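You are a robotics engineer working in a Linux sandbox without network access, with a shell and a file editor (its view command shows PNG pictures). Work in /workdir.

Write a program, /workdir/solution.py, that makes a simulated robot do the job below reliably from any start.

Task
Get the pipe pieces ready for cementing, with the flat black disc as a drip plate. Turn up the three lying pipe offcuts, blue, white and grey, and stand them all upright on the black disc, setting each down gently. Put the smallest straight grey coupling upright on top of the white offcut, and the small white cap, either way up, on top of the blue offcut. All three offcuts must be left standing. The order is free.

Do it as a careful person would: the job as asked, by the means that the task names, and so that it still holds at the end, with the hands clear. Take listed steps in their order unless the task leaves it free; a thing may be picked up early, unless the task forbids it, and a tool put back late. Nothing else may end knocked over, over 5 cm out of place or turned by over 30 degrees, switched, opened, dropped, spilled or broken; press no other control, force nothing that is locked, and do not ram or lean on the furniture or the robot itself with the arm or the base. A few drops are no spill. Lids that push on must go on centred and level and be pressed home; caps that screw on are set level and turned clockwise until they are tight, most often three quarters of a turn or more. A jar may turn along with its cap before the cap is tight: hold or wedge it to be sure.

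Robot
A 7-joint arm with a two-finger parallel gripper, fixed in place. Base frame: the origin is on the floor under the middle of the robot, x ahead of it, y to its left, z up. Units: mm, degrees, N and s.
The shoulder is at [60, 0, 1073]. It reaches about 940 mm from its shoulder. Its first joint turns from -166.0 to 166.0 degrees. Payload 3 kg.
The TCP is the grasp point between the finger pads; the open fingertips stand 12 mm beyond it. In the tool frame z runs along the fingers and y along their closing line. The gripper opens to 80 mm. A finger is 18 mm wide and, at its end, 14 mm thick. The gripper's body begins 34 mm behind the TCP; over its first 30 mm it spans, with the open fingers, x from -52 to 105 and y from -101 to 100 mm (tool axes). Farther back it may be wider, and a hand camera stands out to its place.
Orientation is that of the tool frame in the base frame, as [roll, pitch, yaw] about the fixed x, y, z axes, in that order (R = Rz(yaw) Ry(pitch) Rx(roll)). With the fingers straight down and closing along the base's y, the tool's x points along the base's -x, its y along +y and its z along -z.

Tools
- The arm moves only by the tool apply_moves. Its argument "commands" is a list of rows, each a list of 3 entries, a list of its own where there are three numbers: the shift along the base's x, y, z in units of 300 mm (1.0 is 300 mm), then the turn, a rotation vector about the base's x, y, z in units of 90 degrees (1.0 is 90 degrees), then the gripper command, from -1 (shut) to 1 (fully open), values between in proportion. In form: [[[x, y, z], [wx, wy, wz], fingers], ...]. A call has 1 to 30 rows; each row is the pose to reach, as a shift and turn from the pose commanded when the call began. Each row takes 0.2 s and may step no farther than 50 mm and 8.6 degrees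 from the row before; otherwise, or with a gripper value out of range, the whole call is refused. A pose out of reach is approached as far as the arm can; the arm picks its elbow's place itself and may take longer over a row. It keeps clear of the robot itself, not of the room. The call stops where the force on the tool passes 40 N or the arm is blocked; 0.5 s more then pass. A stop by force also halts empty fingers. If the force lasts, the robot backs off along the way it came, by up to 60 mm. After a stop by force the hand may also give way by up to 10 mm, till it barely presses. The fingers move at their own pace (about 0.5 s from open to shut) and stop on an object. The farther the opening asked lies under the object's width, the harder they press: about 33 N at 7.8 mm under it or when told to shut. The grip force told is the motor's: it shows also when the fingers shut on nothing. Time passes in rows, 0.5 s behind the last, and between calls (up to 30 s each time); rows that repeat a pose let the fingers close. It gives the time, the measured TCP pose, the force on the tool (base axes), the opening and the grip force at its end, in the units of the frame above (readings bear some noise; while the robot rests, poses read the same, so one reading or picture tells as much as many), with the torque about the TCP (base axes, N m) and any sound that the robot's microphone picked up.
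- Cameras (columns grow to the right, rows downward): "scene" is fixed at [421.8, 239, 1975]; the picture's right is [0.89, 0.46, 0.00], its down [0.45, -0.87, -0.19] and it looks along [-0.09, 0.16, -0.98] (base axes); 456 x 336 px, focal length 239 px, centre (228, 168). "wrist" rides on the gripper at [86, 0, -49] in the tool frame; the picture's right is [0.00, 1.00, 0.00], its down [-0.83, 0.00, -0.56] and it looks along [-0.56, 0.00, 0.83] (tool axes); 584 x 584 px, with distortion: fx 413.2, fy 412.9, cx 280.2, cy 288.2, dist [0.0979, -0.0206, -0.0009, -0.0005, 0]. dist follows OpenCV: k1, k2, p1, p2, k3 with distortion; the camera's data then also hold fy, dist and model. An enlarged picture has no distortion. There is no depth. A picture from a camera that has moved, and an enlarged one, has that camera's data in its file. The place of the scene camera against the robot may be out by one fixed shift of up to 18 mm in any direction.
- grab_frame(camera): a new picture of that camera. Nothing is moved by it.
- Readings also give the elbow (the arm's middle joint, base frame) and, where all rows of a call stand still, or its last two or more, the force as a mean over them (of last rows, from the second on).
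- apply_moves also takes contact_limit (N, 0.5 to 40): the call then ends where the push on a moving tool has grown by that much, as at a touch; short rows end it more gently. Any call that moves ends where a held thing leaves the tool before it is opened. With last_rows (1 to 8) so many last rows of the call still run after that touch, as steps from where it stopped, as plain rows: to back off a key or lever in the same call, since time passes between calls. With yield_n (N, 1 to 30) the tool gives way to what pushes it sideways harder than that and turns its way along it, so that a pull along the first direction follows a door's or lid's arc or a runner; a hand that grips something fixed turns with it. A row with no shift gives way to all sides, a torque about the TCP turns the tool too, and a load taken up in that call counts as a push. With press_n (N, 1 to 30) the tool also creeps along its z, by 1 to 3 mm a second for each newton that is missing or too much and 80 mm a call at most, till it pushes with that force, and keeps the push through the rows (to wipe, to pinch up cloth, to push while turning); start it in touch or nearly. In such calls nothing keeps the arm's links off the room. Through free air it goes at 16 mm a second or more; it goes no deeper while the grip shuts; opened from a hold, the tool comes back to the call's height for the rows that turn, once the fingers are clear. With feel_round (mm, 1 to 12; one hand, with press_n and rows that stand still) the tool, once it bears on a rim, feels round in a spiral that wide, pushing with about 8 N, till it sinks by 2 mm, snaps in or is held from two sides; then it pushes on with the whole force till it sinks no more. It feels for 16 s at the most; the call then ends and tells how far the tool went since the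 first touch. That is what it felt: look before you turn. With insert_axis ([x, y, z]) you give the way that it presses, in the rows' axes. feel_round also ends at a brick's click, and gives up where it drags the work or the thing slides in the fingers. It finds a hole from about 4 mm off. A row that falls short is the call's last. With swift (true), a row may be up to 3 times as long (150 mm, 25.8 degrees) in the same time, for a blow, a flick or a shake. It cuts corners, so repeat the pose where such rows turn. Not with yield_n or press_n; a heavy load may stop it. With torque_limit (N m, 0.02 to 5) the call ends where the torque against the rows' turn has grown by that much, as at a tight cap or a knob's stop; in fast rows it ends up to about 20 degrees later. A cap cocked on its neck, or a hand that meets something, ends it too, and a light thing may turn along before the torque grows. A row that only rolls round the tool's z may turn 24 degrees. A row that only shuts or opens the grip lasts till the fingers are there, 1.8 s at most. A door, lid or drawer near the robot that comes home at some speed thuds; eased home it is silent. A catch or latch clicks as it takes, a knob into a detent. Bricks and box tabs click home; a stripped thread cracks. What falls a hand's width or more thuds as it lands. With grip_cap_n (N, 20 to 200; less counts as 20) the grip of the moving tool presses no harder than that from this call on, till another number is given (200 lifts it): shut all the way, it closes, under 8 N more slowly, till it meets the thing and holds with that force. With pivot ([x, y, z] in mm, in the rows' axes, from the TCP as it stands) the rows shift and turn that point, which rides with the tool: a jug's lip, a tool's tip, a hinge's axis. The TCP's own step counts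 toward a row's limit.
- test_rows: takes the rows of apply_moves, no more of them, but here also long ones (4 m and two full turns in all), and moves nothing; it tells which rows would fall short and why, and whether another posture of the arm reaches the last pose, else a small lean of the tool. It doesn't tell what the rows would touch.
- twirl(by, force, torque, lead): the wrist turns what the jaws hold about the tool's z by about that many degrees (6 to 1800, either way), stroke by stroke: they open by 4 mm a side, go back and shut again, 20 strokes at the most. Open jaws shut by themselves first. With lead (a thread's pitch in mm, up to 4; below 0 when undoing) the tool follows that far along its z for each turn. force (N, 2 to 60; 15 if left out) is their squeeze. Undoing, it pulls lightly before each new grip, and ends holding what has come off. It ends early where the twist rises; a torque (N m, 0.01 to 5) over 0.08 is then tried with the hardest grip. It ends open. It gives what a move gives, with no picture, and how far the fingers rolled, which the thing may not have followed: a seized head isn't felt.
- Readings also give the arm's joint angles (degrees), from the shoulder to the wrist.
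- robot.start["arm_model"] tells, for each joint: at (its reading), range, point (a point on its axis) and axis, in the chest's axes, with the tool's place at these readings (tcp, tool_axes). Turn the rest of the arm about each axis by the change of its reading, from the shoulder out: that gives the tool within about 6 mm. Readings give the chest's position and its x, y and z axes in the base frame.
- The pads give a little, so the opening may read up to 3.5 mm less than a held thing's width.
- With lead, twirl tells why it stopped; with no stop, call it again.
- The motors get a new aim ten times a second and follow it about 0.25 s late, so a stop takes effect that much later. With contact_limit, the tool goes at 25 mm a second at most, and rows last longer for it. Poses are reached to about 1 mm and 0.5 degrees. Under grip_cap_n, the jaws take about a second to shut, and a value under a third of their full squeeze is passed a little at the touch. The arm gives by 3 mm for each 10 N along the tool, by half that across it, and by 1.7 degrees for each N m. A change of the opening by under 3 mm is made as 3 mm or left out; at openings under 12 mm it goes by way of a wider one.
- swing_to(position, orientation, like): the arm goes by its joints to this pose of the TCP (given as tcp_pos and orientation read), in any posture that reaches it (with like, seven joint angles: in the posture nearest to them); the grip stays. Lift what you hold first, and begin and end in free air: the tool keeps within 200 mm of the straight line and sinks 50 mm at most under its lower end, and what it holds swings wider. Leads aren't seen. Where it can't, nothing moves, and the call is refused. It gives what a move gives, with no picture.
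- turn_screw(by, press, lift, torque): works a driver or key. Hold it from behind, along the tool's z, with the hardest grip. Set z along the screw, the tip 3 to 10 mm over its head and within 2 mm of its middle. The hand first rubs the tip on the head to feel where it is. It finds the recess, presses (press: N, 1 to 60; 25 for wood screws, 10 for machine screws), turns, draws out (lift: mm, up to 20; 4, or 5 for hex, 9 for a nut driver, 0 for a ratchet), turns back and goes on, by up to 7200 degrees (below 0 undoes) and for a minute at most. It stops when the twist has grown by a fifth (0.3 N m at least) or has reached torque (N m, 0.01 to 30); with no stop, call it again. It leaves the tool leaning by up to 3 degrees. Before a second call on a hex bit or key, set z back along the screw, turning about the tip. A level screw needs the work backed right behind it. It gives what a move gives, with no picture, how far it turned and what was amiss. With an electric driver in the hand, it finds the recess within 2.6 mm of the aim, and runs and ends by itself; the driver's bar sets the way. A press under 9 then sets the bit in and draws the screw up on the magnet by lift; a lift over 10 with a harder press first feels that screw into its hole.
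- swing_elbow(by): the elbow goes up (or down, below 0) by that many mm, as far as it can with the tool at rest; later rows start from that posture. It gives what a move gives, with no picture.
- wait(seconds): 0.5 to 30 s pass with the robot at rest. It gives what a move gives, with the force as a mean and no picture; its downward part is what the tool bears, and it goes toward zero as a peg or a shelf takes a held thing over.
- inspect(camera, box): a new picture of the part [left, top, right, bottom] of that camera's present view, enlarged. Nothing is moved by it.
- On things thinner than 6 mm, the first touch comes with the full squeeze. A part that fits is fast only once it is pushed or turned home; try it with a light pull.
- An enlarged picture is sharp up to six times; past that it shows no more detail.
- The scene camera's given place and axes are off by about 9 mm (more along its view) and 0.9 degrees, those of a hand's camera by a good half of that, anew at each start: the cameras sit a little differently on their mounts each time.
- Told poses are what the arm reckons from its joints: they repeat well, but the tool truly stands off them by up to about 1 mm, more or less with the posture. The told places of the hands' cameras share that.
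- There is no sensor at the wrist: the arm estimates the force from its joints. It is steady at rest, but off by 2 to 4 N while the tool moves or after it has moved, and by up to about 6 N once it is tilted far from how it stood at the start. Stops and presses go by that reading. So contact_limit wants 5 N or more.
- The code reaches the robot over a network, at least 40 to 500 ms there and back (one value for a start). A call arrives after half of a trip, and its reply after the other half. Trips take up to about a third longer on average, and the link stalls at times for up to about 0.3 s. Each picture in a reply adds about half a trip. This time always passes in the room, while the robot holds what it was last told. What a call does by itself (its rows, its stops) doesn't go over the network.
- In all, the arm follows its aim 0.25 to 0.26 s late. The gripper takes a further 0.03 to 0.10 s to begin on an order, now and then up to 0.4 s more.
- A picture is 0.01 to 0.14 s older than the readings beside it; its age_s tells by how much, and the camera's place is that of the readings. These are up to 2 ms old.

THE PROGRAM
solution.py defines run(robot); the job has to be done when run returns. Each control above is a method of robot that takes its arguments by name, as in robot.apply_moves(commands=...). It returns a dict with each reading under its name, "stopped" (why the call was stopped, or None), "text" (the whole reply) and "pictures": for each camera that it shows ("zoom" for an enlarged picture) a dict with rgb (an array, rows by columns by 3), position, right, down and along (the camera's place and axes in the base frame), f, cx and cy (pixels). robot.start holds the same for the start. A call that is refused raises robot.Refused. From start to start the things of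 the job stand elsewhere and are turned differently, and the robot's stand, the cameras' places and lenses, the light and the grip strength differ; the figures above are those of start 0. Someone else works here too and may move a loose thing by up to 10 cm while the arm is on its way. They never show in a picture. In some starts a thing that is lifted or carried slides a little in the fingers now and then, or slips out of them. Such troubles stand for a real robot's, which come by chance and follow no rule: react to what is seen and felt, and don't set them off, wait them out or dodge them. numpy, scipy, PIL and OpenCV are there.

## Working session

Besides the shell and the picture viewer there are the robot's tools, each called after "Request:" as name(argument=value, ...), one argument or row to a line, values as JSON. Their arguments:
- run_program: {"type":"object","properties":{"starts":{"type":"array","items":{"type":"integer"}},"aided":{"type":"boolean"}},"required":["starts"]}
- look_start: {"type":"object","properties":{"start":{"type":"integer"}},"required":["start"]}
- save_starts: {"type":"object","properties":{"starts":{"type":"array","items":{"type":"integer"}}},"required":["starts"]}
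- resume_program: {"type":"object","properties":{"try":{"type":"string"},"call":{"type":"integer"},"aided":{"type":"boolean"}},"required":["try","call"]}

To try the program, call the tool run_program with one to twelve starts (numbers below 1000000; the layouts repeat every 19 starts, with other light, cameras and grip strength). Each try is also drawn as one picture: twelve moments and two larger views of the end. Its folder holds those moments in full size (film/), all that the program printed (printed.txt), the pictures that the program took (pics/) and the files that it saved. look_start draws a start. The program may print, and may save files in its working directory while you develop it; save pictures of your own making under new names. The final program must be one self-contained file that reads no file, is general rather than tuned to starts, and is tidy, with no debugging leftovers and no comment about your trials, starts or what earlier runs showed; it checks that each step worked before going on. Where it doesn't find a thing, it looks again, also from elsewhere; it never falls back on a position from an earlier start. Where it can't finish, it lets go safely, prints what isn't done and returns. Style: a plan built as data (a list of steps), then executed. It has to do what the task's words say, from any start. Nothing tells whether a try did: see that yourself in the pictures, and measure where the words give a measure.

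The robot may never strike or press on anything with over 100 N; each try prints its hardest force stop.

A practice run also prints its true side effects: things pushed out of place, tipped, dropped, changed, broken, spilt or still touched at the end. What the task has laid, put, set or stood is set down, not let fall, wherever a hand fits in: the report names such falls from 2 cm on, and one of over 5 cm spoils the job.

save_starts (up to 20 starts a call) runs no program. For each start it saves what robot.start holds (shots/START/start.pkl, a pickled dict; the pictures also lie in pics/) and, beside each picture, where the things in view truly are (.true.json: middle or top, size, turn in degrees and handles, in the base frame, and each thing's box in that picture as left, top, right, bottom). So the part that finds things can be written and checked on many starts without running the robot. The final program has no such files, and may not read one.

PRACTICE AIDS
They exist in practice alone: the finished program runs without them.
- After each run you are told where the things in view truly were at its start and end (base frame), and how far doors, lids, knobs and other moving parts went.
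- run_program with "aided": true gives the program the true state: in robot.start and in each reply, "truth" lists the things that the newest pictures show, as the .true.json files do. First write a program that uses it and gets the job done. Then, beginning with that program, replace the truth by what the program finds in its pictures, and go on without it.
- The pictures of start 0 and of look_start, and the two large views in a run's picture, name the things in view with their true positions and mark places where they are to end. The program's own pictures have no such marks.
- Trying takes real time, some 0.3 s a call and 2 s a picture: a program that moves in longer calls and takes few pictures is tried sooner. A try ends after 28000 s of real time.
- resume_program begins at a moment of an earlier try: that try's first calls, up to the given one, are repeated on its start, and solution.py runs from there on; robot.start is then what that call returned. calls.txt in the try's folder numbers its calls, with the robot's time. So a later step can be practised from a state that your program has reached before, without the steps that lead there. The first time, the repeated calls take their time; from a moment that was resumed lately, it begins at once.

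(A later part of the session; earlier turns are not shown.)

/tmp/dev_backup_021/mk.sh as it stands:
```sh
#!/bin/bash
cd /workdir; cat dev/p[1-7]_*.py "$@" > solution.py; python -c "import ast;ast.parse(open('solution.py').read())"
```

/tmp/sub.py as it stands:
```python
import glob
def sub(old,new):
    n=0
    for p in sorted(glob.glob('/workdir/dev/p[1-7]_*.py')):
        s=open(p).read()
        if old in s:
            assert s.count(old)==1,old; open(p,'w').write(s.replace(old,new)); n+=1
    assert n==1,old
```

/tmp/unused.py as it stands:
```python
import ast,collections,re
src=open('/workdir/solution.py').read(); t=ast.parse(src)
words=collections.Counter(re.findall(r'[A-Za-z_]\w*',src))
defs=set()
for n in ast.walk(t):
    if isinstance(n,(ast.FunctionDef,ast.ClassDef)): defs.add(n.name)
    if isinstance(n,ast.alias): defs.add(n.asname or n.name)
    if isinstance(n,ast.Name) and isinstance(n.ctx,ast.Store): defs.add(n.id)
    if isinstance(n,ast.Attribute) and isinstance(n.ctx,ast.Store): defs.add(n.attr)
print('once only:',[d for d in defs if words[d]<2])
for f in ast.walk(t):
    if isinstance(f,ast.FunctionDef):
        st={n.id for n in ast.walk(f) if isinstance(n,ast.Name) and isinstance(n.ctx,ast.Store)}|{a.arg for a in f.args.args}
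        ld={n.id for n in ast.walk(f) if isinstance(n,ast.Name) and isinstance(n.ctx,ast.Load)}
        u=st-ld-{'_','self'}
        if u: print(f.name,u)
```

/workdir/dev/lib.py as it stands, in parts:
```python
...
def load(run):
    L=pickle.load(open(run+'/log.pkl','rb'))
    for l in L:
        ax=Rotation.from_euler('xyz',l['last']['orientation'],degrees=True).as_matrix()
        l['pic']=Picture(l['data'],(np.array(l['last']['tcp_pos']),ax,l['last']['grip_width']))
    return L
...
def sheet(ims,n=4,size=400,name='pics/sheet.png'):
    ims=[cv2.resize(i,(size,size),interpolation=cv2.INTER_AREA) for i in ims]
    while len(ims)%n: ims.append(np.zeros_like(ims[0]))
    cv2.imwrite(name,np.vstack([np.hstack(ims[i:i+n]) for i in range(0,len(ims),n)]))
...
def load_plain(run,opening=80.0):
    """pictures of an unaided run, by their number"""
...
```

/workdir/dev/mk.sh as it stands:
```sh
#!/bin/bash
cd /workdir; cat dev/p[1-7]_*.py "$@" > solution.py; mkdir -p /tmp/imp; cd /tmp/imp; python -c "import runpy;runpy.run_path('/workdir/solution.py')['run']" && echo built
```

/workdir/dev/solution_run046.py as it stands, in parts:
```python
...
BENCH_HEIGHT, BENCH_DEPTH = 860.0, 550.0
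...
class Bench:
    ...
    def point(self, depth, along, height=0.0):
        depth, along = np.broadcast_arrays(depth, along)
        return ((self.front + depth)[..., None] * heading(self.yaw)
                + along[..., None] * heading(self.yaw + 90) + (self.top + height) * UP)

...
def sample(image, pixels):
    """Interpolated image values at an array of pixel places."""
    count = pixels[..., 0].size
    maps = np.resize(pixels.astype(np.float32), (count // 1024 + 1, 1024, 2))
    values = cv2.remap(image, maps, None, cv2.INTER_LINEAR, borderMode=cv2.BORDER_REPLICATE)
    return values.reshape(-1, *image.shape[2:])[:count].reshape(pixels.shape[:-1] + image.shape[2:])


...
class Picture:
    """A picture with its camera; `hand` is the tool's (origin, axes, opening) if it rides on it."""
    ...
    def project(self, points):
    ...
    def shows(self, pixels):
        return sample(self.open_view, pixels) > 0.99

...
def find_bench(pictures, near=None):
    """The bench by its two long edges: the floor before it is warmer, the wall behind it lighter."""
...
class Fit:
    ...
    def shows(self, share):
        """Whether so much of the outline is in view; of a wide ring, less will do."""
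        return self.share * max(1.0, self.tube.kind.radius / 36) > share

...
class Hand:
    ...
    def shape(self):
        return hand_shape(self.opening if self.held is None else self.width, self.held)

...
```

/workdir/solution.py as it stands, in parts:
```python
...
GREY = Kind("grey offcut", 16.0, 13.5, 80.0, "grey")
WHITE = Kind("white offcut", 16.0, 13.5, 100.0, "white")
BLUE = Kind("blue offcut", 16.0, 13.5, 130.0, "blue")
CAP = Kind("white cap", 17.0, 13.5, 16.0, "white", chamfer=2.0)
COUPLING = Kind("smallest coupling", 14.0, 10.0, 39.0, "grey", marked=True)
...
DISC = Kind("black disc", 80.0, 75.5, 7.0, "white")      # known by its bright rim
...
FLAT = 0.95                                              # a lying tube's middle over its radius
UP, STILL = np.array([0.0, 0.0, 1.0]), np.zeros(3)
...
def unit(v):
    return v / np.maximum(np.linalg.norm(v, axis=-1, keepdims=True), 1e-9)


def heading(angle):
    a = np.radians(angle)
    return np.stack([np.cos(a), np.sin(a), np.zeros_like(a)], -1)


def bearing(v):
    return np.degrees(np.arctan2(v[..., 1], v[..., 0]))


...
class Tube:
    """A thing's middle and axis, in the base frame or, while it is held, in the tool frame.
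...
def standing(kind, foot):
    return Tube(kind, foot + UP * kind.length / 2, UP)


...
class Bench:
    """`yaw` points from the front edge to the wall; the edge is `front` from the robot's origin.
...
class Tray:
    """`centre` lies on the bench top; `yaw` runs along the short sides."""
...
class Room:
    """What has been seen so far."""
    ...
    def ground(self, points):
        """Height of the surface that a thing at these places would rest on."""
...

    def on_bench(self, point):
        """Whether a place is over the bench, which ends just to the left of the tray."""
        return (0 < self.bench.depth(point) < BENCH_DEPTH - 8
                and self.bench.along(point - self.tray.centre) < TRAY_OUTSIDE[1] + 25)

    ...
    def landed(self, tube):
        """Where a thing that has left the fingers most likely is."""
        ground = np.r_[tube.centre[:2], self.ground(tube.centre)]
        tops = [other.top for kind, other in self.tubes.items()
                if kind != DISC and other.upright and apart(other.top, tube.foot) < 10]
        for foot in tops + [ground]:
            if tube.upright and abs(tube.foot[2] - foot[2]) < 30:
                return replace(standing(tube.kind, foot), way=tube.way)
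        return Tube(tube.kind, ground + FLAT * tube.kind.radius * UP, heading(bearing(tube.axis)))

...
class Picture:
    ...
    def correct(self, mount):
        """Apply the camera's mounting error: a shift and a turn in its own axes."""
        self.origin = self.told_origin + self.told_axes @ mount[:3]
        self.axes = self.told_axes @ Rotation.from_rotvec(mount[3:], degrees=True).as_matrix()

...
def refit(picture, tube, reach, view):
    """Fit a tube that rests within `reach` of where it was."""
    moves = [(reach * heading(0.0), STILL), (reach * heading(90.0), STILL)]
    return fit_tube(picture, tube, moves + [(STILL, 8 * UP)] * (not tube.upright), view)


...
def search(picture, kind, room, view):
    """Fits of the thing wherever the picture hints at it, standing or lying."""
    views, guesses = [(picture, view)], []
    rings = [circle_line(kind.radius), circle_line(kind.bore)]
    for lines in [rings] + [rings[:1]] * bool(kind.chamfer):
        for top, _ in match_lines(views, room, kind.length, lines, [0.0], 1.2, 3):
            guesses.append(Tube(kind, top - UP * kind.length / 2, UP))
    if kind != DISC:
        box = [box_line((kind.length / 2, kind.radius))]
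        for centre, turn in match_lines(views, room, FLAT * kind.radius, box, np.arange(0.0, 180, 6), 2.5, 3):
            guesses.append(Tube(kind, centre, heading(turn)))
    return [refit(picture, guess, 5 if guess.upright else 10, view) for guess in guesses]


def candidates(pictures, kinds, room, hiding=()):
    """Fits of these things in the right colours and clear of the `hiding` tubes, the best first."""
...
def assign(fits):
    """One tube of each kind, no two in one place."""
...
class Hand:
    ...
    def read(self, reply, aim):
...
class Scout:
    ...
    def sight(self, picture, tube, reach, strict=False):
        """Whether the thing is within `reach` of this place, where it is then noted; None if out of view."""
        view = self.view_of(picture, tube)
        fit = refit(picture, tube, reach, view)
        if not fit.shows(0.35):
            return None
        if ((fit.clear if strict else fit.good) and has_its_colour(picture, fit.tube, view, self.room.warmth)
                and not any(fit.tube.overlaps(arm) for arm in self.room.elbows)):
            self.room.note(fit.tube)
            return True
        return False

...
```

```bash
cd /workdir; mkdir -p dev/old5; cp dev/p[1-7]_*.py dev/old5/; python - <<'E'
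exec(open('/tmp/sub.py').read())
sub('''    def on_bench(self, point):
''','''    def rested(self, tube):
        """A lying thing as it rests at its place: level, or propped on the disc's rim. A standing one is as it is."""
        if tube.upright:
            return tube
        level, along = heading(bearing(tube.axis)), np.linspace(-1, 1, 21) * (tube.kind.length / 2 - 4)
        slopes = np.array(sorted(np.arange(-20, 21) / 100, key=abs))
        heights = (self.ground(tube.centre + np.outer(along, level)) - np.outer(slopes, along)).max(1)
        return replace(tube, centre=np.r_[tube.centre[:2], heights.min() + FLAT * tube.kind.radius],
                       axis=unit(level + slopes[heights.argmin()] * UP))

    def on_bench(self, point):
''')
sub("        return Tube(tube.kind, ground + FLAT * tube.kind.radius * UP, heading(bearing(tube.axis)))",
    "        return self.rested(Tube(tube.kind, ground, heading(bearing(tube.axis))))")
sub("            guesses.append(Tube(kind, centre, heading(turn)))","            guesses.append(room.rested(Tube(kind, centre, heading(turn))))")
sub("        fit = refit(picture, tube, reach, view)\n","        fit = refit(picture, self.room.rested(tube), reach, view)\n")
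E
dev/mk.sh; awk 'length>120' solution.py; python /tmp/unused.py; cat > /tmp/prop2.py <<'E'
import os; os.environ['OMP_NUM_THREADS']=os.environ['OPENBLAS_NUM_THREADS']='1'
exec(open('/workdir/dev/lib.py').read()); cv2.setNumThreads(1)
P=load_plain('/workdir/runs/047_start529'); m,w=pickle.load(open('/tmp/m529.pkl','rb'))
for p in P.values(): p.correct(m)
room=Room(Bench(45.,np.array([438,212,0])@heading(45.)-124)); room.tray=Tray(np.array([283.,523,860]),48.); room.tubes[DISC]=standing(DISC,np.array([719.,296,860])); room.warmth=w
for k in (265,293,297,307,317,321,325,329,353,375,379,384,393,403,491,495,514,535,545,550,584):
    p=P[k]; A=candidates([p],(GREY,WHITE),room); B=assign(A); row=[]
    for kind,t in B.items():
        f=[f for f in A if f.tube is t][0]; g=refit(p,room.rested(t),20,p.open_view)
        row.append(f'{kind.name[:5]} {t.centre.round()} {t.axis[2]:+.2f} {f.support:.2f}/{f.ends:.2f} -> {g.tube.axis[2]:+.2f} {g.support:.2f}/{g.ends:.2f}')
    print(k,' | '.join(sorted(row)))
for k in (COUPLING,CAP,BLUE):
  print(k.name,[(d,round(float(t.centre[2]),1),round(float(t.axis[2]),2)) for d in (60,78,82,86,90,100,130,150) for t in [room.rested(Tube(k,np.array([719.+d,296,0]),heading(0.)))]])
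E
python /tmp/prop2.py
```

```text
built
once only: []
265 grey  [743. 307. 907.] +1.00 0.61/0.53 -> +1.00 0.62/0.46 | white [567. 299. 875.] +0.00 0.79/0.78 -> +0.00 0.79/0.78
293 white [697. 287. 882.] +0.00 0.69/0.55 -> +0.00 0.69/0.56
297 white [697. 287. 882.] +0.00 0.70/0.56 -> +0.00 0.70/0.56
307 grey  [822. 349. 875.] +0.00 0.61/0.56 -> +0.00 0.62/0.56 | white [699. 284. 882.] +0.00 0.80/0.64 -> +0.00 0.80/0.64
317 grey  [821. 351. 875.] +0.00 0.59/0.49 -> +0.00 0.59/0.49
321 grey  [823. 351. 875.] +0.00 0.63/0.58 -> +0.00 0.63/0.58 | white [699. 284. 882.] +0.00 0.82/0.68 -> +0.00 0.82/0.68
325 grey  [823. 350. 875.] +0.00 0.57/0.34 -> +0.00 0.57/0.34 | white [698. 284. 882.] +0.00 0.81/0.67 -> +0.00 0.81/0.68
329 grey  [822. 351. 875.] +0.00 0.58/0.48 -> +0.00 0.58/0.48
353 grey  [819. 352. 875.] +0.00 0.67/0.62 -> +0.10 0.69/0.65
375 grey  [794. 331. 880.] +0.14 0.62/0.57 -> +0.17 0.63/0.58 | white [698. 284. 882.] +0.00 0.81/0.65 -> +0.00 0.81/0.65
379 grey  [792. 331. 881.] +0.15 0.63/0.56 -> +0.17 0.64/0.58
384 grey  [792. 331. 881.] +0.15 0.63/0.57 -> +0.17 0.64/0.59
393 grey  [790. 334. 880.] +0.14 0.57/0.54 -> +0.17 0.58/0.53 | white [696. 288. 882.] +0.00 0.71/0.57 -> +0.00 0.71/0.56
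403 grey  [793. 332. 881.] +0.15 0.66/0.61 -> +0.17 0.65/0.61 | white [698. 286. 882.] +0.00 0.81/0.80 -> +0.00 0.81/0.80
491 grey  [792. 333. 881.] +0.16 0.75/0.72 -> +0.17 0.76/0.73
495 grey  [792. 333. 881.] +0.16 0.66/0.56 -> +0.17 0.63/0.50 | white [698. 287. 882.] +0.00 0.75/0.68 -> +0.00 0.75/0.68
514 grey  [792. 333. 881.] +0.16 0.66/0.56 -> +0.17 0.64/0.52 | white [698. 287. 882.] +0.00 0.75/0.67 -> +0.00 0.75/0.67
535 grey  [845. 286. 875.] +0.00 0.72/0.64 -> +0.00 0.72/0.64 | white [699. 287. 882.] +0.00 0.73/0.66 -> +0.00 0.73/0.66
545 grey  [844. 286. 875.] +0.00 0.70/0.62 -> +0.00 0.70/0.62
550 grey  [845. 283. 875.] +0.00 0.64/0.57 -> +0.00 0.64/0.57 | white [699. 284. 882.] +0.00 0.84/0.75 -> +0.00 0.84/0.75
584 grey  [844. 286. 875.] +0.00 0.69/0.65 -> +0.00 0.69/0.65
smallest coupling [(60, 880.3, 0.0), (78, 880.3, 0.0), (82, 879.7, -0.2), (86, 879.1, -0.2), (90, 878.1, -0.2), (100, 873.3, 0.0), (130, 873.3, 0.0), (150, 873.3, 0.0)]
white cap [(60, 883.1, 0.0), (78, 883.1, 0.0), (82, 882.7, -0.2), (86, 876.1, 0.0), (90, 876.1, 0.0), (100, 876.1, 0.0), (130, 876.1, 0.0), (150, 876.1, 0.0)]
blue offcut [(60, 882.2, 0.0), (78, 882.2, 0.0), (82, 881.6, -0.1), (86, 881.6, -0.1), (90, 881.1, -0.09), (100, 880.2, -0.08), (130, 878.9, -0.06), (150, 875.2, 0.0)]
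```

```bash
cd /workdir; python - <<'E'
exec(open('/tmp/sub.py').read())
sub('''"""A lying thing as it rests at its place: level, or propped on the disc's rim. A standing one is as it is."""''',
    '''"""The thing as it rests at its place; a lying one may be propped on the disc's rim."""''')
E
dev/mk.sh; awk 'length>120' solution.py; python /tmp/unused.py; (timeout 500 python dev/fake.py 40 18 > /tmp/f0.txt 2>&1 &) ; timeout 500 python dev/fake.py 20 18 > /tmp/f1.txt 2>&1; while pgrep -f dev/fake.py >/dev/null; do sleep 2; done; cat /tmp/f0.txt /tmp/f1.txt | awk '{print $2}' | sort | uniq -c; grep -hv ' OK ' /tmp/f0.txt /tmp/f1.txt | cut -c1-250; md5sum solution.py; cp solution.py dev/solution_run053.py
```

```text
built
once only: []
     36 OK
      1 UserWarning:
<string>:46: UserWarning: Gimbal lock detected. Setting third angle to zero since it is not possible to uniquely determine all angles.
a03cd24cbac7976c295e87f4605ddff5  solution.py
```

Request:
run_program(
  starts=[532,533,534,535,536],
)

```text
start 532: the program ran to its end; ended at 320 s after 219 calls; force stops 0; side effects: none; picture: runs/053_start532/film.png
truly, at the start (base frame, mm): pipe offcut middle [474.0, 318.0, 875.0], turned -45.0 degrees; reactor disc middle [699.0, 397.0, 863.0], turned 31.0 degrees; pipe coupling middle [198.0, 694.0, 884.0], turned -136.0 degrees; pipe offcut middle [601.0, 205.0, 875.0], turned -45.0 degrees; pipe offcut middle [704.0, 67.0, 875.0], turned -45.0 degrees; end cap middle [650.0, 91.0, 868.0], turned 6.0 degrees; small parts bin middle [725.0, 584.0, 1230.0], turned -135.0 degrees; parts tray middle [318.0, 629.0, 915.0], turned -132.0 degrees; pipe elbow middle [418.0, 623.0, 883.0], turned -122.0 degrees
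truly, at the end (base frame, mm): pipe offcut middle [659.0, 419.0, 917.0], turned -10.0 degrees; reactor disc middle [699.0, 397.0, 863.0], turned 31.0 degrees; pipe coupling middle [661.0, 419.0, 987.0], turned 142.0 degrees; pipe offcut middle [724.0, 413.0, 907.0], turned 16.0 degrees; pipe offcut middle [700.0, 353.0, 932.0], turned 29.0 degrees; end cap middle [700.0, 355.0, 1005.0], turned -79.0 degrees; small parts bin middle [725.0, 584.0, 1230.0], turned -135.0 degrees

start 533: the program ran to its end; ended at 510 s after 346 calls; force stops 0; side effects: none; picture: runs/053_start533/film.png
truly, at the start (base frame, mm): pipe offcut middle [438.0, 354.0, 875.0], turned -45.0 degrees; reactor disc middle [617.0, 482.0, 863.0], turned 40.0 degrees; pipe coupling middle [163.0, 729.0, 884.0], turned -136.0 degrees; pipe offcut middle [566.0, 241.0, 875.0], turned -45.0 degrees; pipe offcut middle [668.0, 103.0, 875.0], turned -45.0 degrees; end cap middle [518.0, 403.0, 868.0], turned -21.0 degrees; pipe coupling middle [129.0, 681.0, 887.0], turned -121.0 degrees; pipe coupling middle [220.0, 686.0, 892.0], turned -131.0 degrees; parts tray middle [283.0, 665.0, 915.0], turned -132.0 degrees; pipe elbow middle [382.0, 659.0, 883.0], turned -122.0 degrees
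truly, at the end (base frame, mm): pipe offcut middle [573.0, 497.0, 917.0], turned 14.0 degrees; reactor disc middle [617.0, 482.0, 863.0], turned 40.0 degrees; pipe coupling middle [574.0, 497.0, 987.0], turned 104.0 degrees; pipe offcut middle [637.0, 504.0, 907.0], turned 165.0 degrees; pipe offcut middle [622.0, 440.0, 932.0], turned -102.0 degrees; end cap middle [623.0, 443.0, 1005.0], turned 13.0 degrees; flare nut middle [767.0, 541.0, 1214.0], turned 101.0 degrees; small parts bin middle [767.0, 541.0, 1230.0], turned -135.0 degrees; small parts bin middle [845.0, 463.0, 1230.0], turned -135.0 degrees; small parts bin middle [689.0, 619.0, 1230.0], turned -135.0 degrees
Trying again: the grey offcut is no longer in the fingers.
Trying again: the grey offcut is no longer in the fingers.
Trying again: the grey offcut is no longer in the fingers.
Trying again: the blue offcut is no longer in the fingers.

start 534: the program ran to its end; ended at 510 s after 292 calls; force stops 0; side effects: none; picture: runs/053_start534/film.png
truly, at the start (base frame, mm): pipe offcut middle [510.0, -110.0, 875.0], turned -90.0 degrees; reactor disc middle [844.0, -178.0, 863.0], turned -145.0 degrees; pipe coupling middle [581.0, 351.0, 884.0], turned 179.0 degrees; pipe offcut middle [520.0, -280.0, 875.0], turned -90.0 degrees; pipe offcut middle [495.0, -450.0, 875.0], turned -90.0 degrees; end cap middle [436.0, -166.0, 868.0], turned -4.0 degrees; parts tray middle [620.0, 220.0, 915.0], turned -177.0 degrees; pipe coupling middle [591.0, 279.0, 892.0], turned -176.0 degrees; pipe coupling middle [523.0, 340.0, 887.0], turned -166.0 degrees; pipe elbow middle [686.0, 145.0, 883.0], turned -167.0 degrees; small parts bin middle [875.0, 120.0, 1200.0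], turned -180.0 degrees; thread tape middle [875.0, 120.0, 1182.0], turned 124.0 degrees; pipe elbow middle [688.0, 238.0, 880.0], turned 177.0 degrees; small parts bin middle [875.0, 230.0, 1200.0], turned -180.0 degrees; flare nut middle [875.0, 230.0, 1184.0], turned 160.0 degrees; pipe elbow middle [674.0, 344.0, 877.0], turned -171.0 degrees
truly, at the end (base frame, mm): pipe offcut middle [830.0, -136.0, 917.0], turned -55.0 degrees; reactor disc middle [844.0, -178.0, 863.0], turned -145.0 degrees; pipe coupling middle [830.0, -139.0, 987.0], turned 41.0 degrees; pipe offcut middle [871.0, -184.0, 907.0], turned -72.0 degrees; pipe offcut middle [812.0, -213.0, 932.0], turned -35.0 degrees; end cap middle [812.0, -211.0, 1005.0], turned 139.0 degrees; small parts bin middle [875.0, -210.0, 1230.0], turned -180.0 degrees; flare nut middle [875.0, -210.0, 1214.0], turned 56.0 degrees; cable gland middle [875.0, -100.0, 1219.0], turned 123.0 degrees; small parts bin middle [875.0, -100.0, 1230.0], turned -180.0 degrees; small parts bin middle [875.0, -320.0, 1230.0], turned -180.0 degrees; thread tape middle [875.0, -320.0, 1212.0], turned -64.0 degrees; small parts bin middle [875.0, 120.0, 1200.0], turned -180.0 degrees; thread tape middle [875.0, 120.0, 1182.0], turned 124.0 degrees; small parts bin middle [875.0, 230.0, 1200.0], turned -180.0 degrees; flare nut middle [875.0, 230.0, 1184.0], turned 160.0 degrees

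start 535: the program ran to its end; ended at 43 s after 33 calls; force stops 2, the hardest at 40 N; side effects: none; picture: runs/053_start535/film.png
truly, at the start (base frame, mm): pipe offcut middle [438.0, 283.0, 875.0], turned -45.0 degrees; reactor disc middle [893.0, 219.0, 863.0], turned -66.0 degrees; pipe coupling middle [163.0, 659.0, 884.0], turned -136.0 degrees; pipe offcut middle [566.0, 170.0, 875.0], turned -45.0 degrees; pipe offcut middle [668.0, 32.0, 875.0], turned -45.0 degrees; end cap middle [480.0, 207.0, 868.0], turned -140.0 degrees; cable gland middle [689.0, 548.0, 1219.0], turned 168.0 degrees; small parts bin middle [689.0, 548.0, 1230.0], turned -135.0 degrees
truly, at the end (base frame, mm): pipe offcut middle [438.0, 283.0, 875.0], turned -45.0 degrees; reactor disc middle [893.0, 219.0, 863.0], turned -66.0 degrees; pipe coupling middle [163.0, 659.0, 884.0], turned -136.0 degrees; pipe offcut middle [566.0, 170.0, 875.0], turned -45.0 degrees; pipe offcut middle [668.0, 32.0, 875.0], turned -45.0 degrees; flare nut middle [767.0, 470.0, 1214.0], turned 101.0 degrees; small parts bin middle [767.0, 470.0, 1230.0], turned -135.0 degrees; thread tape middle [845.0, 393.0, 1212.0], turned -19.0 degrees; small parts bin middle [845.0, 393.0, 1230.0], turned -135.0 degrees; cable gland middle [689.0, 548.0, 1219.0], turned 168.0 degrees; small parts bin middle [689.0, 548.0, 1230.0], turned -135.0 degrees; thread tape middle [534.0, 704.0, 1182.0], turned 169.0 degrees; small parts bin middle [534.0, 704.0, 1200.0], turned -135.0 degrees
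Trying again: the arm was stopped (stopped in row 7: the force on the tool passed its limit at 40 N (the readings are from after the stop); the commanded pose is now the measured one).
Trying again: the arm fell short of a pose.
Trying again: the arm was stopped (stopped in row 3: the force on the tool passed its limit at 40 N (the readings are from after the stop); the commanded pose is now the measured one).
Trying again: the arm fell short of a pose.
Not done: the grey offcut is not seen standing on the black disc.
Not done: the white offcut is not seen standing on the black disc.
Not done: the blue offcut is not seen standing on the black disc.
Not done: the smallest coupling is not seen standing on the white offcut.
Not done: the white cap is not seen standing on the blue offcut.

start 536: the program ran to its end; ended at 453 s after 299 calls; force stops 0; side effects: none; picture: runs/053_start536/film.png
truly, at the start (base frame, mm): pipe offcut middle [403.0, 318.0, 875.0], turned -45.0 degrees; reactor disc middle [677.0, 484.0, 863.0], turned -59.0 degrees; pipe coupling middle [127.0, 694.0, 884.0], turned -136.0 degrees; pipe offcut middle [530.0, 205.0, 875.0], turned -45.0 degrees; pipe offcut middle [633.0, 67.0, 875.0], turned -45.0 degrees; end cap middle [598.0, 112.0, 868.0], turned 135.0 degrees; small parts bin middle [654.0, 583.0, 1230.0], turned -135.0 degrees
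truly, at the end (base frame, mm): pipe offcut middle [634.0, 500.0, 917.0], turned -4.0 degrees; reactor disc middle [677.0, 484.0, 863.0], turned -59.0 degrees; pipe coupling middle [636.0, 499.0, 987.0], turned -12.0 degrees; pipe offcut middle [701.0, 500.0, 907.0], turned -7.0 degrees; pipe offcut middle [681.0, 438.0, 932.0], turned 20.0 degrees; end cap middle [681.0, 440.0, 1005.0], turned -67.0 degrees; small parts bin middle [654.0, 583.0, 1230.0], turned -135.0 degrees; thread tape middle [499.0, 739.0, 1182.0], turned 169.0 degrees; small parts bin middle [499.0, 739.0, 1200.0], turned -135.0 degrees; pipe elbow middle [347.0, 623.0, 883.0], turned -122.0 degrees; flare nut middle [421.0, 817.0, 1184.0], turned -155.0 degrees; small parts bin middle [421.0, 817.0, 1200.0], turned -135.0 degrees
Trying again: the smallest coupling has moved.
```

View /workdir/runs/053_start535/film.png

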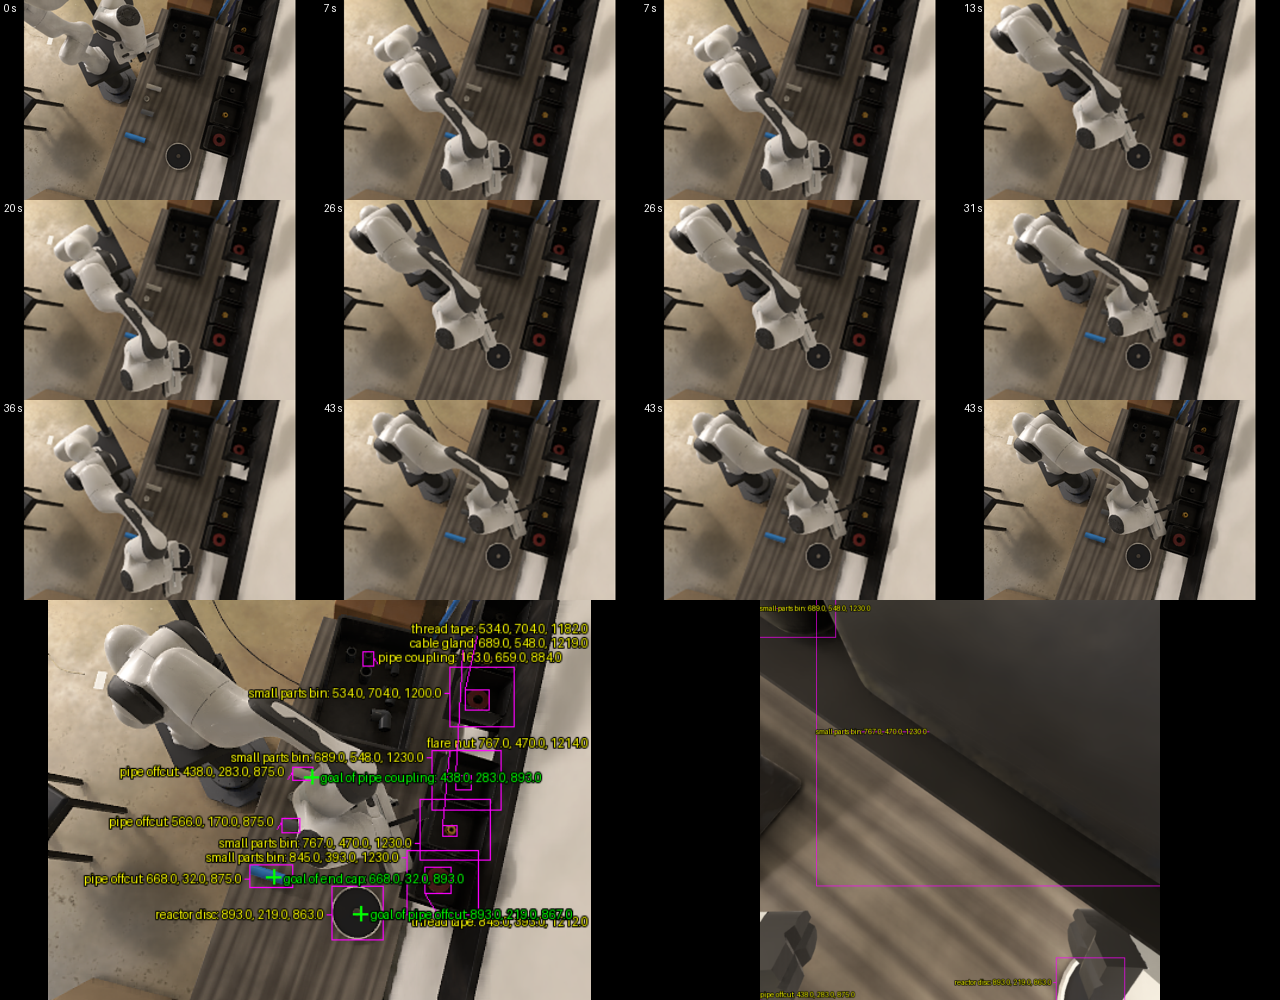

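```bash
cd /workdir; cat runs/053_start535/calls.txt | tr '\n' ';'; ls runs/053_start535/pics; python - <<'E'
import cv2,glob,numpy as np
ims=[cv2.resize(cv2.imread(f),(400,400)) for f in sorted(glob.glob('runs/053_start535/pics/*.png'))]
while len(ims)%4: ims.append(ims[0]*0)
cv2.imwrite('pics/sheet.png',np.vstack([np.hstack(ims[i:i+4]) for i in range(0,len(ims),4)]))
E
```

```text
1 0.8 s test_rows;2 4.0 s apply_moves;3 7.3 s apply_moves;4 8.6 s wait;5 9.0 s grab_frame;6 9.6 s test_rows;7 12.0 s apply_moves;8 13.3 s wait;9 13.7 s grab_frame;10 14.3 s test_rows;11 16.6 s apply_moves;12 17.0 s test_rows;13 19.6 s apply_moves;14 20.9 s wait;15 21.3 s grab_frame;16 21.9 s test_rows;17 24.4 s apply_moves;18 25.7 s wait;19 26.0 s grab_frame;20 26.6 s test_rows;21 28.9 s apply_moves;22 29.4 s test_rows;23 30.7 s apply_moves;24 31.1 s test_rows;25 33.9 s apply_moves;26 35.3 s wait;27 35.6 s grab_frame;28 36.2 s test_rows;29 38.7 s apply_moves;30 40.0 s wait;31 40.4 s grab_frame;32 41.0 s test_rows;33 43.2 s apply_moves;000_scene.json
000_scene.png
000_wrist.json
000_wrist.png
006_wrist.json
006_wrist.png
011_wrist.json
011_wrist.png
018_wrist.json
018_wrist.png
023_wrist.json
023_wrist.png
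032_wrist.json
032_wrist.png
037_wrist.json
037_wrist.png
```

Request:
save_starts(
  starts=[535],
)

```text
shots/535: start.pkl, pics/000_scene.true.json, pics/000_wrist.true.json
```

View /workdir/pics/sheet.png

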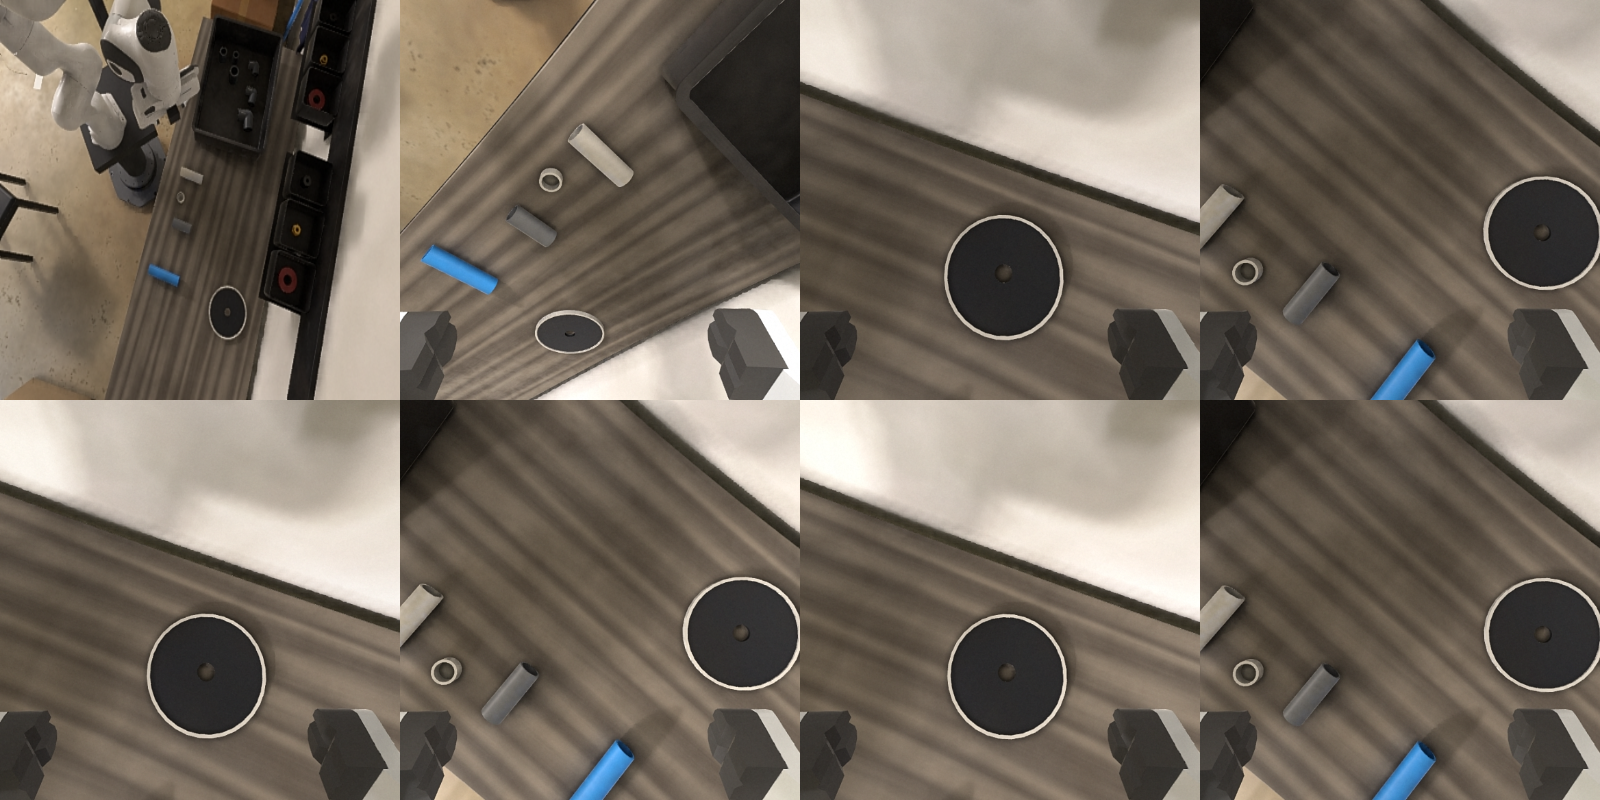

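```bash
cd /workdir; cat dev/t_bench.py; ls shots | wc -l; cat > /tmp/b535.py <<'E'
exec(open('/workdir/dev/lib.py').read())
st=pickle.load(open('/workdir/shots/535/start.pkl','rb')); P=[Picture(d) for d in st['pictures'].values()]
print(find_bench(P),[find_bench([p]) for p in P],'true',45,np.array([438,283,0])@heading(45.)-124)
b=find_bench(P); t=Bench(45.,386.); ims=[]
for p in P:
    im=p.data['rgb'][...,::-1].copy()
    for bb,col in ((b,(0,0,255)),(t,(0,255,0))):
        for d in (0,BENCH_DEPTH):
            for q in p.project(bb.point(d,np.arange(-700,700,24.))): cv2.circle(im,tuple(q.round().astype(int).tolist()),1,col,-1)
    ims.append(cv2.resize(im,(int(im.shape[1]*640/im.shape[0]),640)))
cv2.imwrite('/workdir/pics/sheet.png',np.hstack(ims))
E
python /tmp/b535.py
```

```text
import pickle,time,numpy as np,glob,json,os
exec(''.join(open(f).read() for f in sorted(glob.glob('dev/p[1-3]_*.py'))))
for s in sorted(map(int,os.listdir('shots'))):
    d=pickle.load(open(f'shots/{s}/start.pkl','rb'))
    T=json.load(open(f'shots/{s}/pics/000_scene.true.json'))['things']; w=T[0]; yaw=w['yaw']+90; front=heading(np.array(yaw))@w['centre']-130
    t=time.time(); P=[Picture(d['pictures']['scene']),Picture(d['pictures']['wrist'])]
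    b=find_bench(P); b2=find_bench(P,b)
    print(s,round(b.yaw-yaw,1),round(b.front-front),'|',round(b2.yaw-yaw,1),round(b2.front-front))
64
Bench(yaw=np.float64(45.0), front=np.float64(616.0), top=860.0, doubt=0.0, low_from=-inf) [Bench(yaw=np.float64(45.0), front=np.float64(616.0), top=860.0, doubt=0.0, low_from=-inf), Bench(yaw=np.float64(48.0), front=np.float64(376.0), top=860.0, doubt=0.0, low_from=-inf)] true 45 385.82398923550073
```

View /workdir/pics/sheet.png

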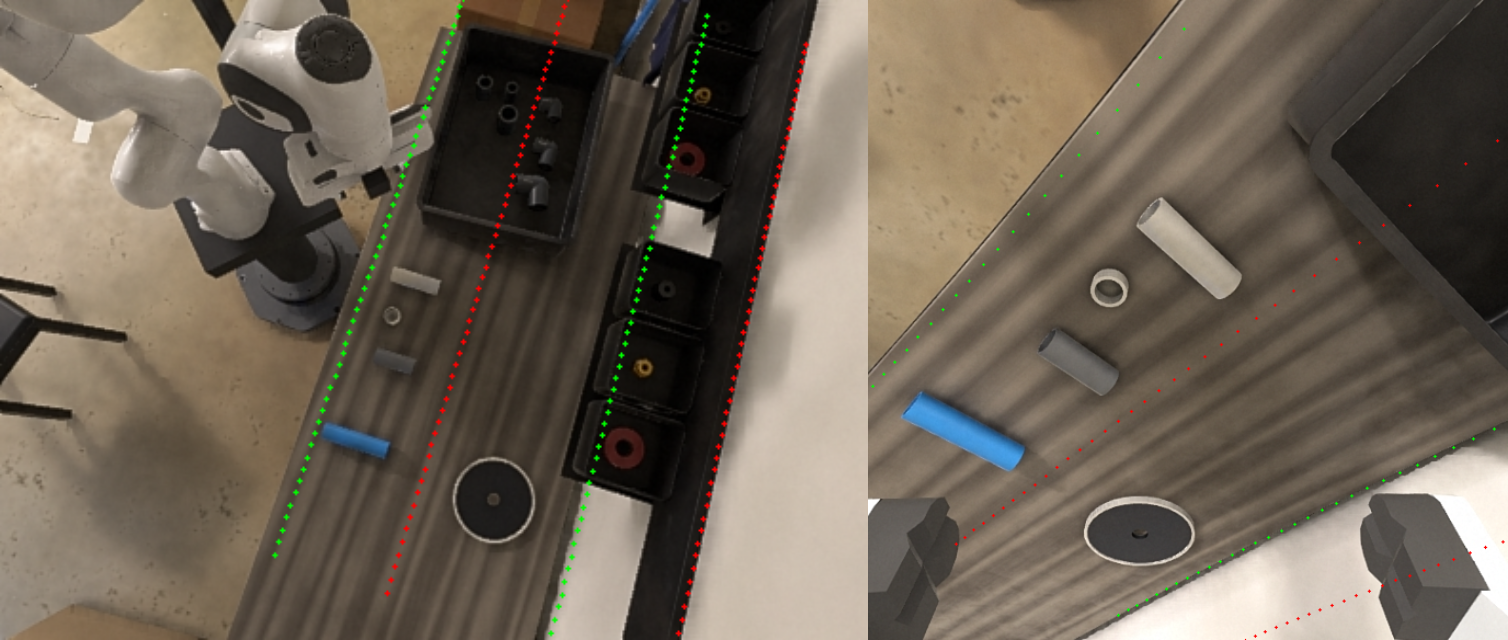

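Request:
save_starts(
  starts=[2000,2001,2002,2003,2004,2005,2006,2007,2008,2009,2010,2011,2012,2013,2014,2015,2016,2017,2018,2019],
)

```text
shots/2000: start.pkl, pics/000_scene.true.json, pics/000_wrist.true.json
shots/2001: start.pkl, pics/000_scene.true.json, pics/000_wrist.true.json
shots/2002: start.pkl, pics/000_scene.true.json, pics/000_wrist.true.json
shots/2003: start.pkl, pics/000_scene.true.json, pics/000_wrist.true.json
shots/2004: start.pkl, pics/000_scene.true.json, pics/000_wrist.true.json
shots/2005: start.pkl, pics/000_scene.true.json, pics/000_wrist.true.json
shots/2006: start.pkl, pics/000_scene.true.json, pics/000_wrist.true.json
shots/2007: start.pkl, pics/000_scene.true.json, pics/000_wrist.true.json
shots/2008: start.pkl, pics/000_scene.true.json, pics/000_wrist.true.json
shots/2009: start.pkl, pics/000_scene.true.json, pics/000_wrist.true.json
shots/2010: start.pkl, pics/000_scene.true.json, pics/000_wrist.true.json
shots/2011: start.pkl, pics/000_scene.true.json, pics/000_wrist.true.json
shots/2012: start.pkl, pics/000_scene.true.json, pics/000_wrist.true.json
shots/2013: start.pkl, pics/000_scene.true.json, pics/000_wrist.true.json
shots/2014: start.pkl, pics/000_scene.true.json, pics/000_wrist.true.json
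shots/2015: start.pkl, pics/000_scene.true.json, pics/000_wrist.true.json
shots/2016: start.pkl, pics/000_scene.true.json, pics/000_wrist.true.json
shots/2017: start.pkl, pics/000_scene.true.json, pics/000_wrist.true.json
shots/2018: start.pkl, pics/000_scene.true.json, pics/000_wrist.true.json
shots/2019: start.pkl, pics/000_scene.true.json, pics/000_wrist.true.json
```

Request:
save_starts(
  starts=[2020,2021,2022,2023,2024,2025,2026,2027,2028,2029,2030,2031,2032,2033,2034,2035,2036,2037,2038,2039],
)

```text
shots/2020: start.pkl, pics/000_scene.true.json, pics/000_wrist.true.json
shots/2021: start.pkl, pics/000_scene.true.json, pics/000_wrist.true.json
shots/2022: start.pkl, pics/000_scene.true.json, pics/000_wrist.true.json
shots/2023: start.pkl, pics/000_scene.true.json, pics/000_wrist.true.json
shots/2024: start.pkl, pics/000_scene.true.json, pics/000_wrist.true.json
shots/2025: start.pkl, pics/000_scene.true.json, pics/000_wrist.true.json
shots/2026: start.pkl, pics/000_scene.true.json, pics/000_wrist.true.json
shots/2027: start.pkl, pics/000_scene.true.json, pics/000_wrist.true.json
shots/2028: start.pkl, pics/000_scene.true.json, pics/000_wrist.true.json
shots/2029: start.pkl, pics/000_scene.true.json, pics/000_wrist.true.json
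shots/2030: start.pkl, pics/000_scene.true.json, pics/000_wrist.true.json
shots/2031: start.pkl, pics/000_scene.true.json, pics/000_wrist.true.json
shots/2032: start.pkl, pics/000_scene.true.json, pics/000_wrist.true.json
shots/2033: start.pkl, pics/000_scene.true.json, pics/000_wrist.true.json
shots/2034: start.pkl, pics/000_scene.true.json, pics/000_wrist.true.json
shots/2035: start.pkl, pics/000_scene.true.json, pics/000_wrist.true.json
shots/2036: start.pkl, pics/000_scene.true.json, pics/000_wrist.true.json
shots/2037: start.pkl, pics/000_scene.true.json, pics/000_wrist.true.json
shots/2038: start.pkl, pics/000_scene.true.json, pics/000_wrist.true.json
shots/2039: start.pkl, pics/000_scene.true.json, pics/000_wrist.true.json
```

Request:
save_starts(
  starts=[2040,2041,2042,2043,2044,2045,2046,2047,2048,2049,2050,2051,2052,2053,2054,2055,2056,2057,2058,2059],
)

```text
shots/2040: start.pkl, pics/000_scene.true.json, pics/000_wrist.true.json
shots/2041: start.pkl, pics/000_scene.true.json, pics/000_wrist.true.json
shots/2042: start.pkl, pics/000_scene.true.json, pics/000_wrist.true.json
shots/2043: start.pkl, pics/000_scene.true.json, pics/000_wrist.true.json
shots/2044: start.pkl, pics/000_scene.true.json, pics/000_wrist.true.json
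shots/2045: start.pkl, pics/000_scene.true.json, pics/000_wrist.true.json
shots/2046: start.pkl, pics/000_scene.true.json, pics/000_wrist.true.json
shots/2047: start.pkl, pics/000_scene.true.json, pics/000_wrist.true.json
shots/2048: start.pkl, pics/000_scene.true.json, pics/000_wrist.true.json
shots/2049: start.pkl, pics/000_scene.true.json, pics/000_wrist.true.json
shots/2050: start.pkl, pics/000_scene.true.json, pics/000_wrist.true.json
shots/2051: start.pkl, pics/000_scene.true.json, pics/000_wrist.true.json
shots/2052: start.pkl, pics/000_scene.true.json, pics/000_wrist.true.json
shots/2053: start.pkl, pics/000_scene.true.json, pics/000_wrist.true.json
shots/2054: start.pkl, pics/000_scene.true.json, pics/000_wrist.true.json
shots/2055: start.pkl, pics/000_scene.true.json, pics/000_wrist.true.json
shots/2056: start.pkl, pics/000_scene.true.json, pics/000_wrist.true.json
shots/2057: start.pkl, pics/000_scene.true.json, pics/000_wrist.true.json
shots/2058: start.pkl, pics/000_scene.true.json, pics/000_wrist.true.json
shots/2059: start.pkl, pics/000_scene.true.json, pics/000_wrist.true.json
```

```bash
cd /workdir
cat > dev/t_bench2.py <<'E'
"""vote maps (picture, edge) for every start that I have pictures of -> /tmp/votes{part}.pkl"""
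import os; os.environ['OMP_NUM_THREADS']=os.environ['OPENBLAS_NUM_THREADS']='1'
exec(open('/workdir/dev/lib.py').read()); cv2.setNumThreads(1)
import json; from PIL import Image
def starts():
    D={}
    for d in glob.glob('/workdir/runs/*_start*'):
        if os.path.exists(d+'/pics/000_scene.png'): D[int(d.split('start')[-1])]=d
    D.update({int(d.split('/')[-1]):d for d in glob.glob('/workdir/shots/*')}); return D
def first(d):
    P=[]
    for c in ('scene','wrist'):
        j=json.load(open(f'{d}/pics/000_{c}.json')); j['rgb']=np.array(Image.open(f'{d}/pics/000_{c}.png').convert('RGB')); P.append(Picture(j))
    return P
def truth(n):
    w=json.load(open(f'/workdir/shots/{n%19}/pics/000_scene.true.json'))['things'][0]; yaw=w['yaw']+90.
    return yaw,heading(np.array(yaw))@w['centre']-130
if __name__=='__main__':
    part=int(sys.argv[1]); f=f'/tmp/votes{part}.pkl'; OUT=pickle.load(open(f,'rb')) if os.path.exists(f) else {}
    yaws,fronts=np.arange(-120,120,1.5),np.arange(200,620,8.0)
    for n,d in starts().items():
        if n%2!=part or n in OUT: continue
        V=np.zeros((2,2,len(yaws),len(fronts)),np.float32)
        for (a,p),(b,(depth,tone,step)),(i,yaw) in itertools.product(enumerate(first(d)),enumerate(((0.0,1,-0.54),(BENCH_DEPTH,0,0.7))),enumerate(yaws)):
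            line=Bench(yaw,depth).point(fronts[:,None],np.arange(-700,700,12.0))
            before,behind=(p.project(line+way*heading(yaw)) for way in (-18,18))
            ch=(sample(p.tones,behind)-sample(p.tones,before))[...,tone]/step
            V[a,b,i]=(np.clip(ch,0,1)**2*p.shows(before)*p.shows(behind)).sum(1)
        OUT[n]=V
    pickle.dump(OUT,open(f,'wb'))
E
(python dev/t_bench2.py 0 &); python dev/t_bench2.py 1; sleep 15; cat > /tmp/ev.py <<'E'
__name__='x'; exec(open('/workdir/dev/t_bench2.py').read())
O={**pickle.load(open('/tmp/votes0.pkl','rb')),**pickle.load(open('/tmp/votes1.pkl','rb'))}; print(len(O))
yaws,fronts=np.arange(-120,120,1.5),np.arange(200,620,8.0)
R={'sum':lambda V:V.sum((0,1)),'sqrt each':lambda V:np.sqrt(V).sum((0,1))**2,'edge product':lambda V:np.sqrt((V.sum(0)+2).prod(0)),'all product':lambda V:(V+4).prod((0,1))**.5,'front':lambda V:V[:,0].sum(0)}
for name,r in R.items():
    M=[];E=[]
    for n,V in O.items():
        y,f=truth(n); near=(np.abs(yaws-y)<8)[:,None]&(np.abs(fronts-f)<55); far=~((np.abs(yaws-y)<12)[:,None]&(np.abs(fronts-f)<75)); s=r(V)
        i,j=np.unravel_index(s.argmax(),s.shape); M.append((round(float(s[near].max()/s[far].max()),2),n)); E.append((abs(yaws[i]-y),abs(fronts[j]-f)))
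    M.sort(); print(name,M[:7],'median',M[len(M)//2][0],'err',np.sort(E,0)[-3:].T.round(1).tolist())
A=np.array([[V[a,b][(np.abs(yaws-truth(n)[0])<3)][:,np.abs(fronts-truth(n)[1])<25].max() for a in (0,1) for b in (0,1)] for n,V in O.items()]); print(np.percentile(A,[0,2,10,50],axis=0).round(0))
print(sorted({(round(truth(n)[0]),round(truth(n)[1],-1)) for n in range(19)}))
E
python /tmp/ev.py
```

```text
197
sum [(0.89, 535), (1.01, 527), (1.12, 109), (1.13, 411), (1.14, 518), (1.19, 111), (1.25, 412)] median 2.0 err [[3.0, 4.5, 6.0], [46.4, 46.4, 236.2]]
sqrt each [(1.03, 525), (1.07, 411), (1.1, 109), (1.14, 2015), (1.19, 4), (1.19, 412), (1.19, 2029)] median 1.9 err [[6.0, 6.0, 7.5], [37.7, 45.7, 54.0]]
edge product [(0.54, 2015), (0.79, 404), (0.95, 518), (1.2, 411), (1.21, 2059), (1.23, 111), (1.24, 412)] median 1.94 err [[4.5, 4.5, 6.0], [139.8, 142.0, 179.8]]
all product [(1.05, 411), (1.08, 2015), (1.1, 109), (1.11, 525), (1.12, 2006), (1.21, 4), (1.21, 412)] median 2.7 err [[6.0, 6.0, 7.5], [45.7, 54.0, 60.2]]
front [(1.06, 519), (1.09, 2006), (1.2, 202), (1.26, 130), (1.27, 2051), (1.28, 136), (1.29, 2023)] median 2.23 err [[3.0, 3.0, 3.0], [43.8, 51.8, 57.6]]
[[12.  0.  0.  0.]
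 [37.  0.  0.  4.]
 [42.  6.  6. 12.]
 [60. 27. 34. 36.]]
[(0, np.float64(380.0)), (0, np.float64(430.0)), (45, np.float64(330.0)), (45, np.float64(380.0)), (45, np.float64(430.0))]
```

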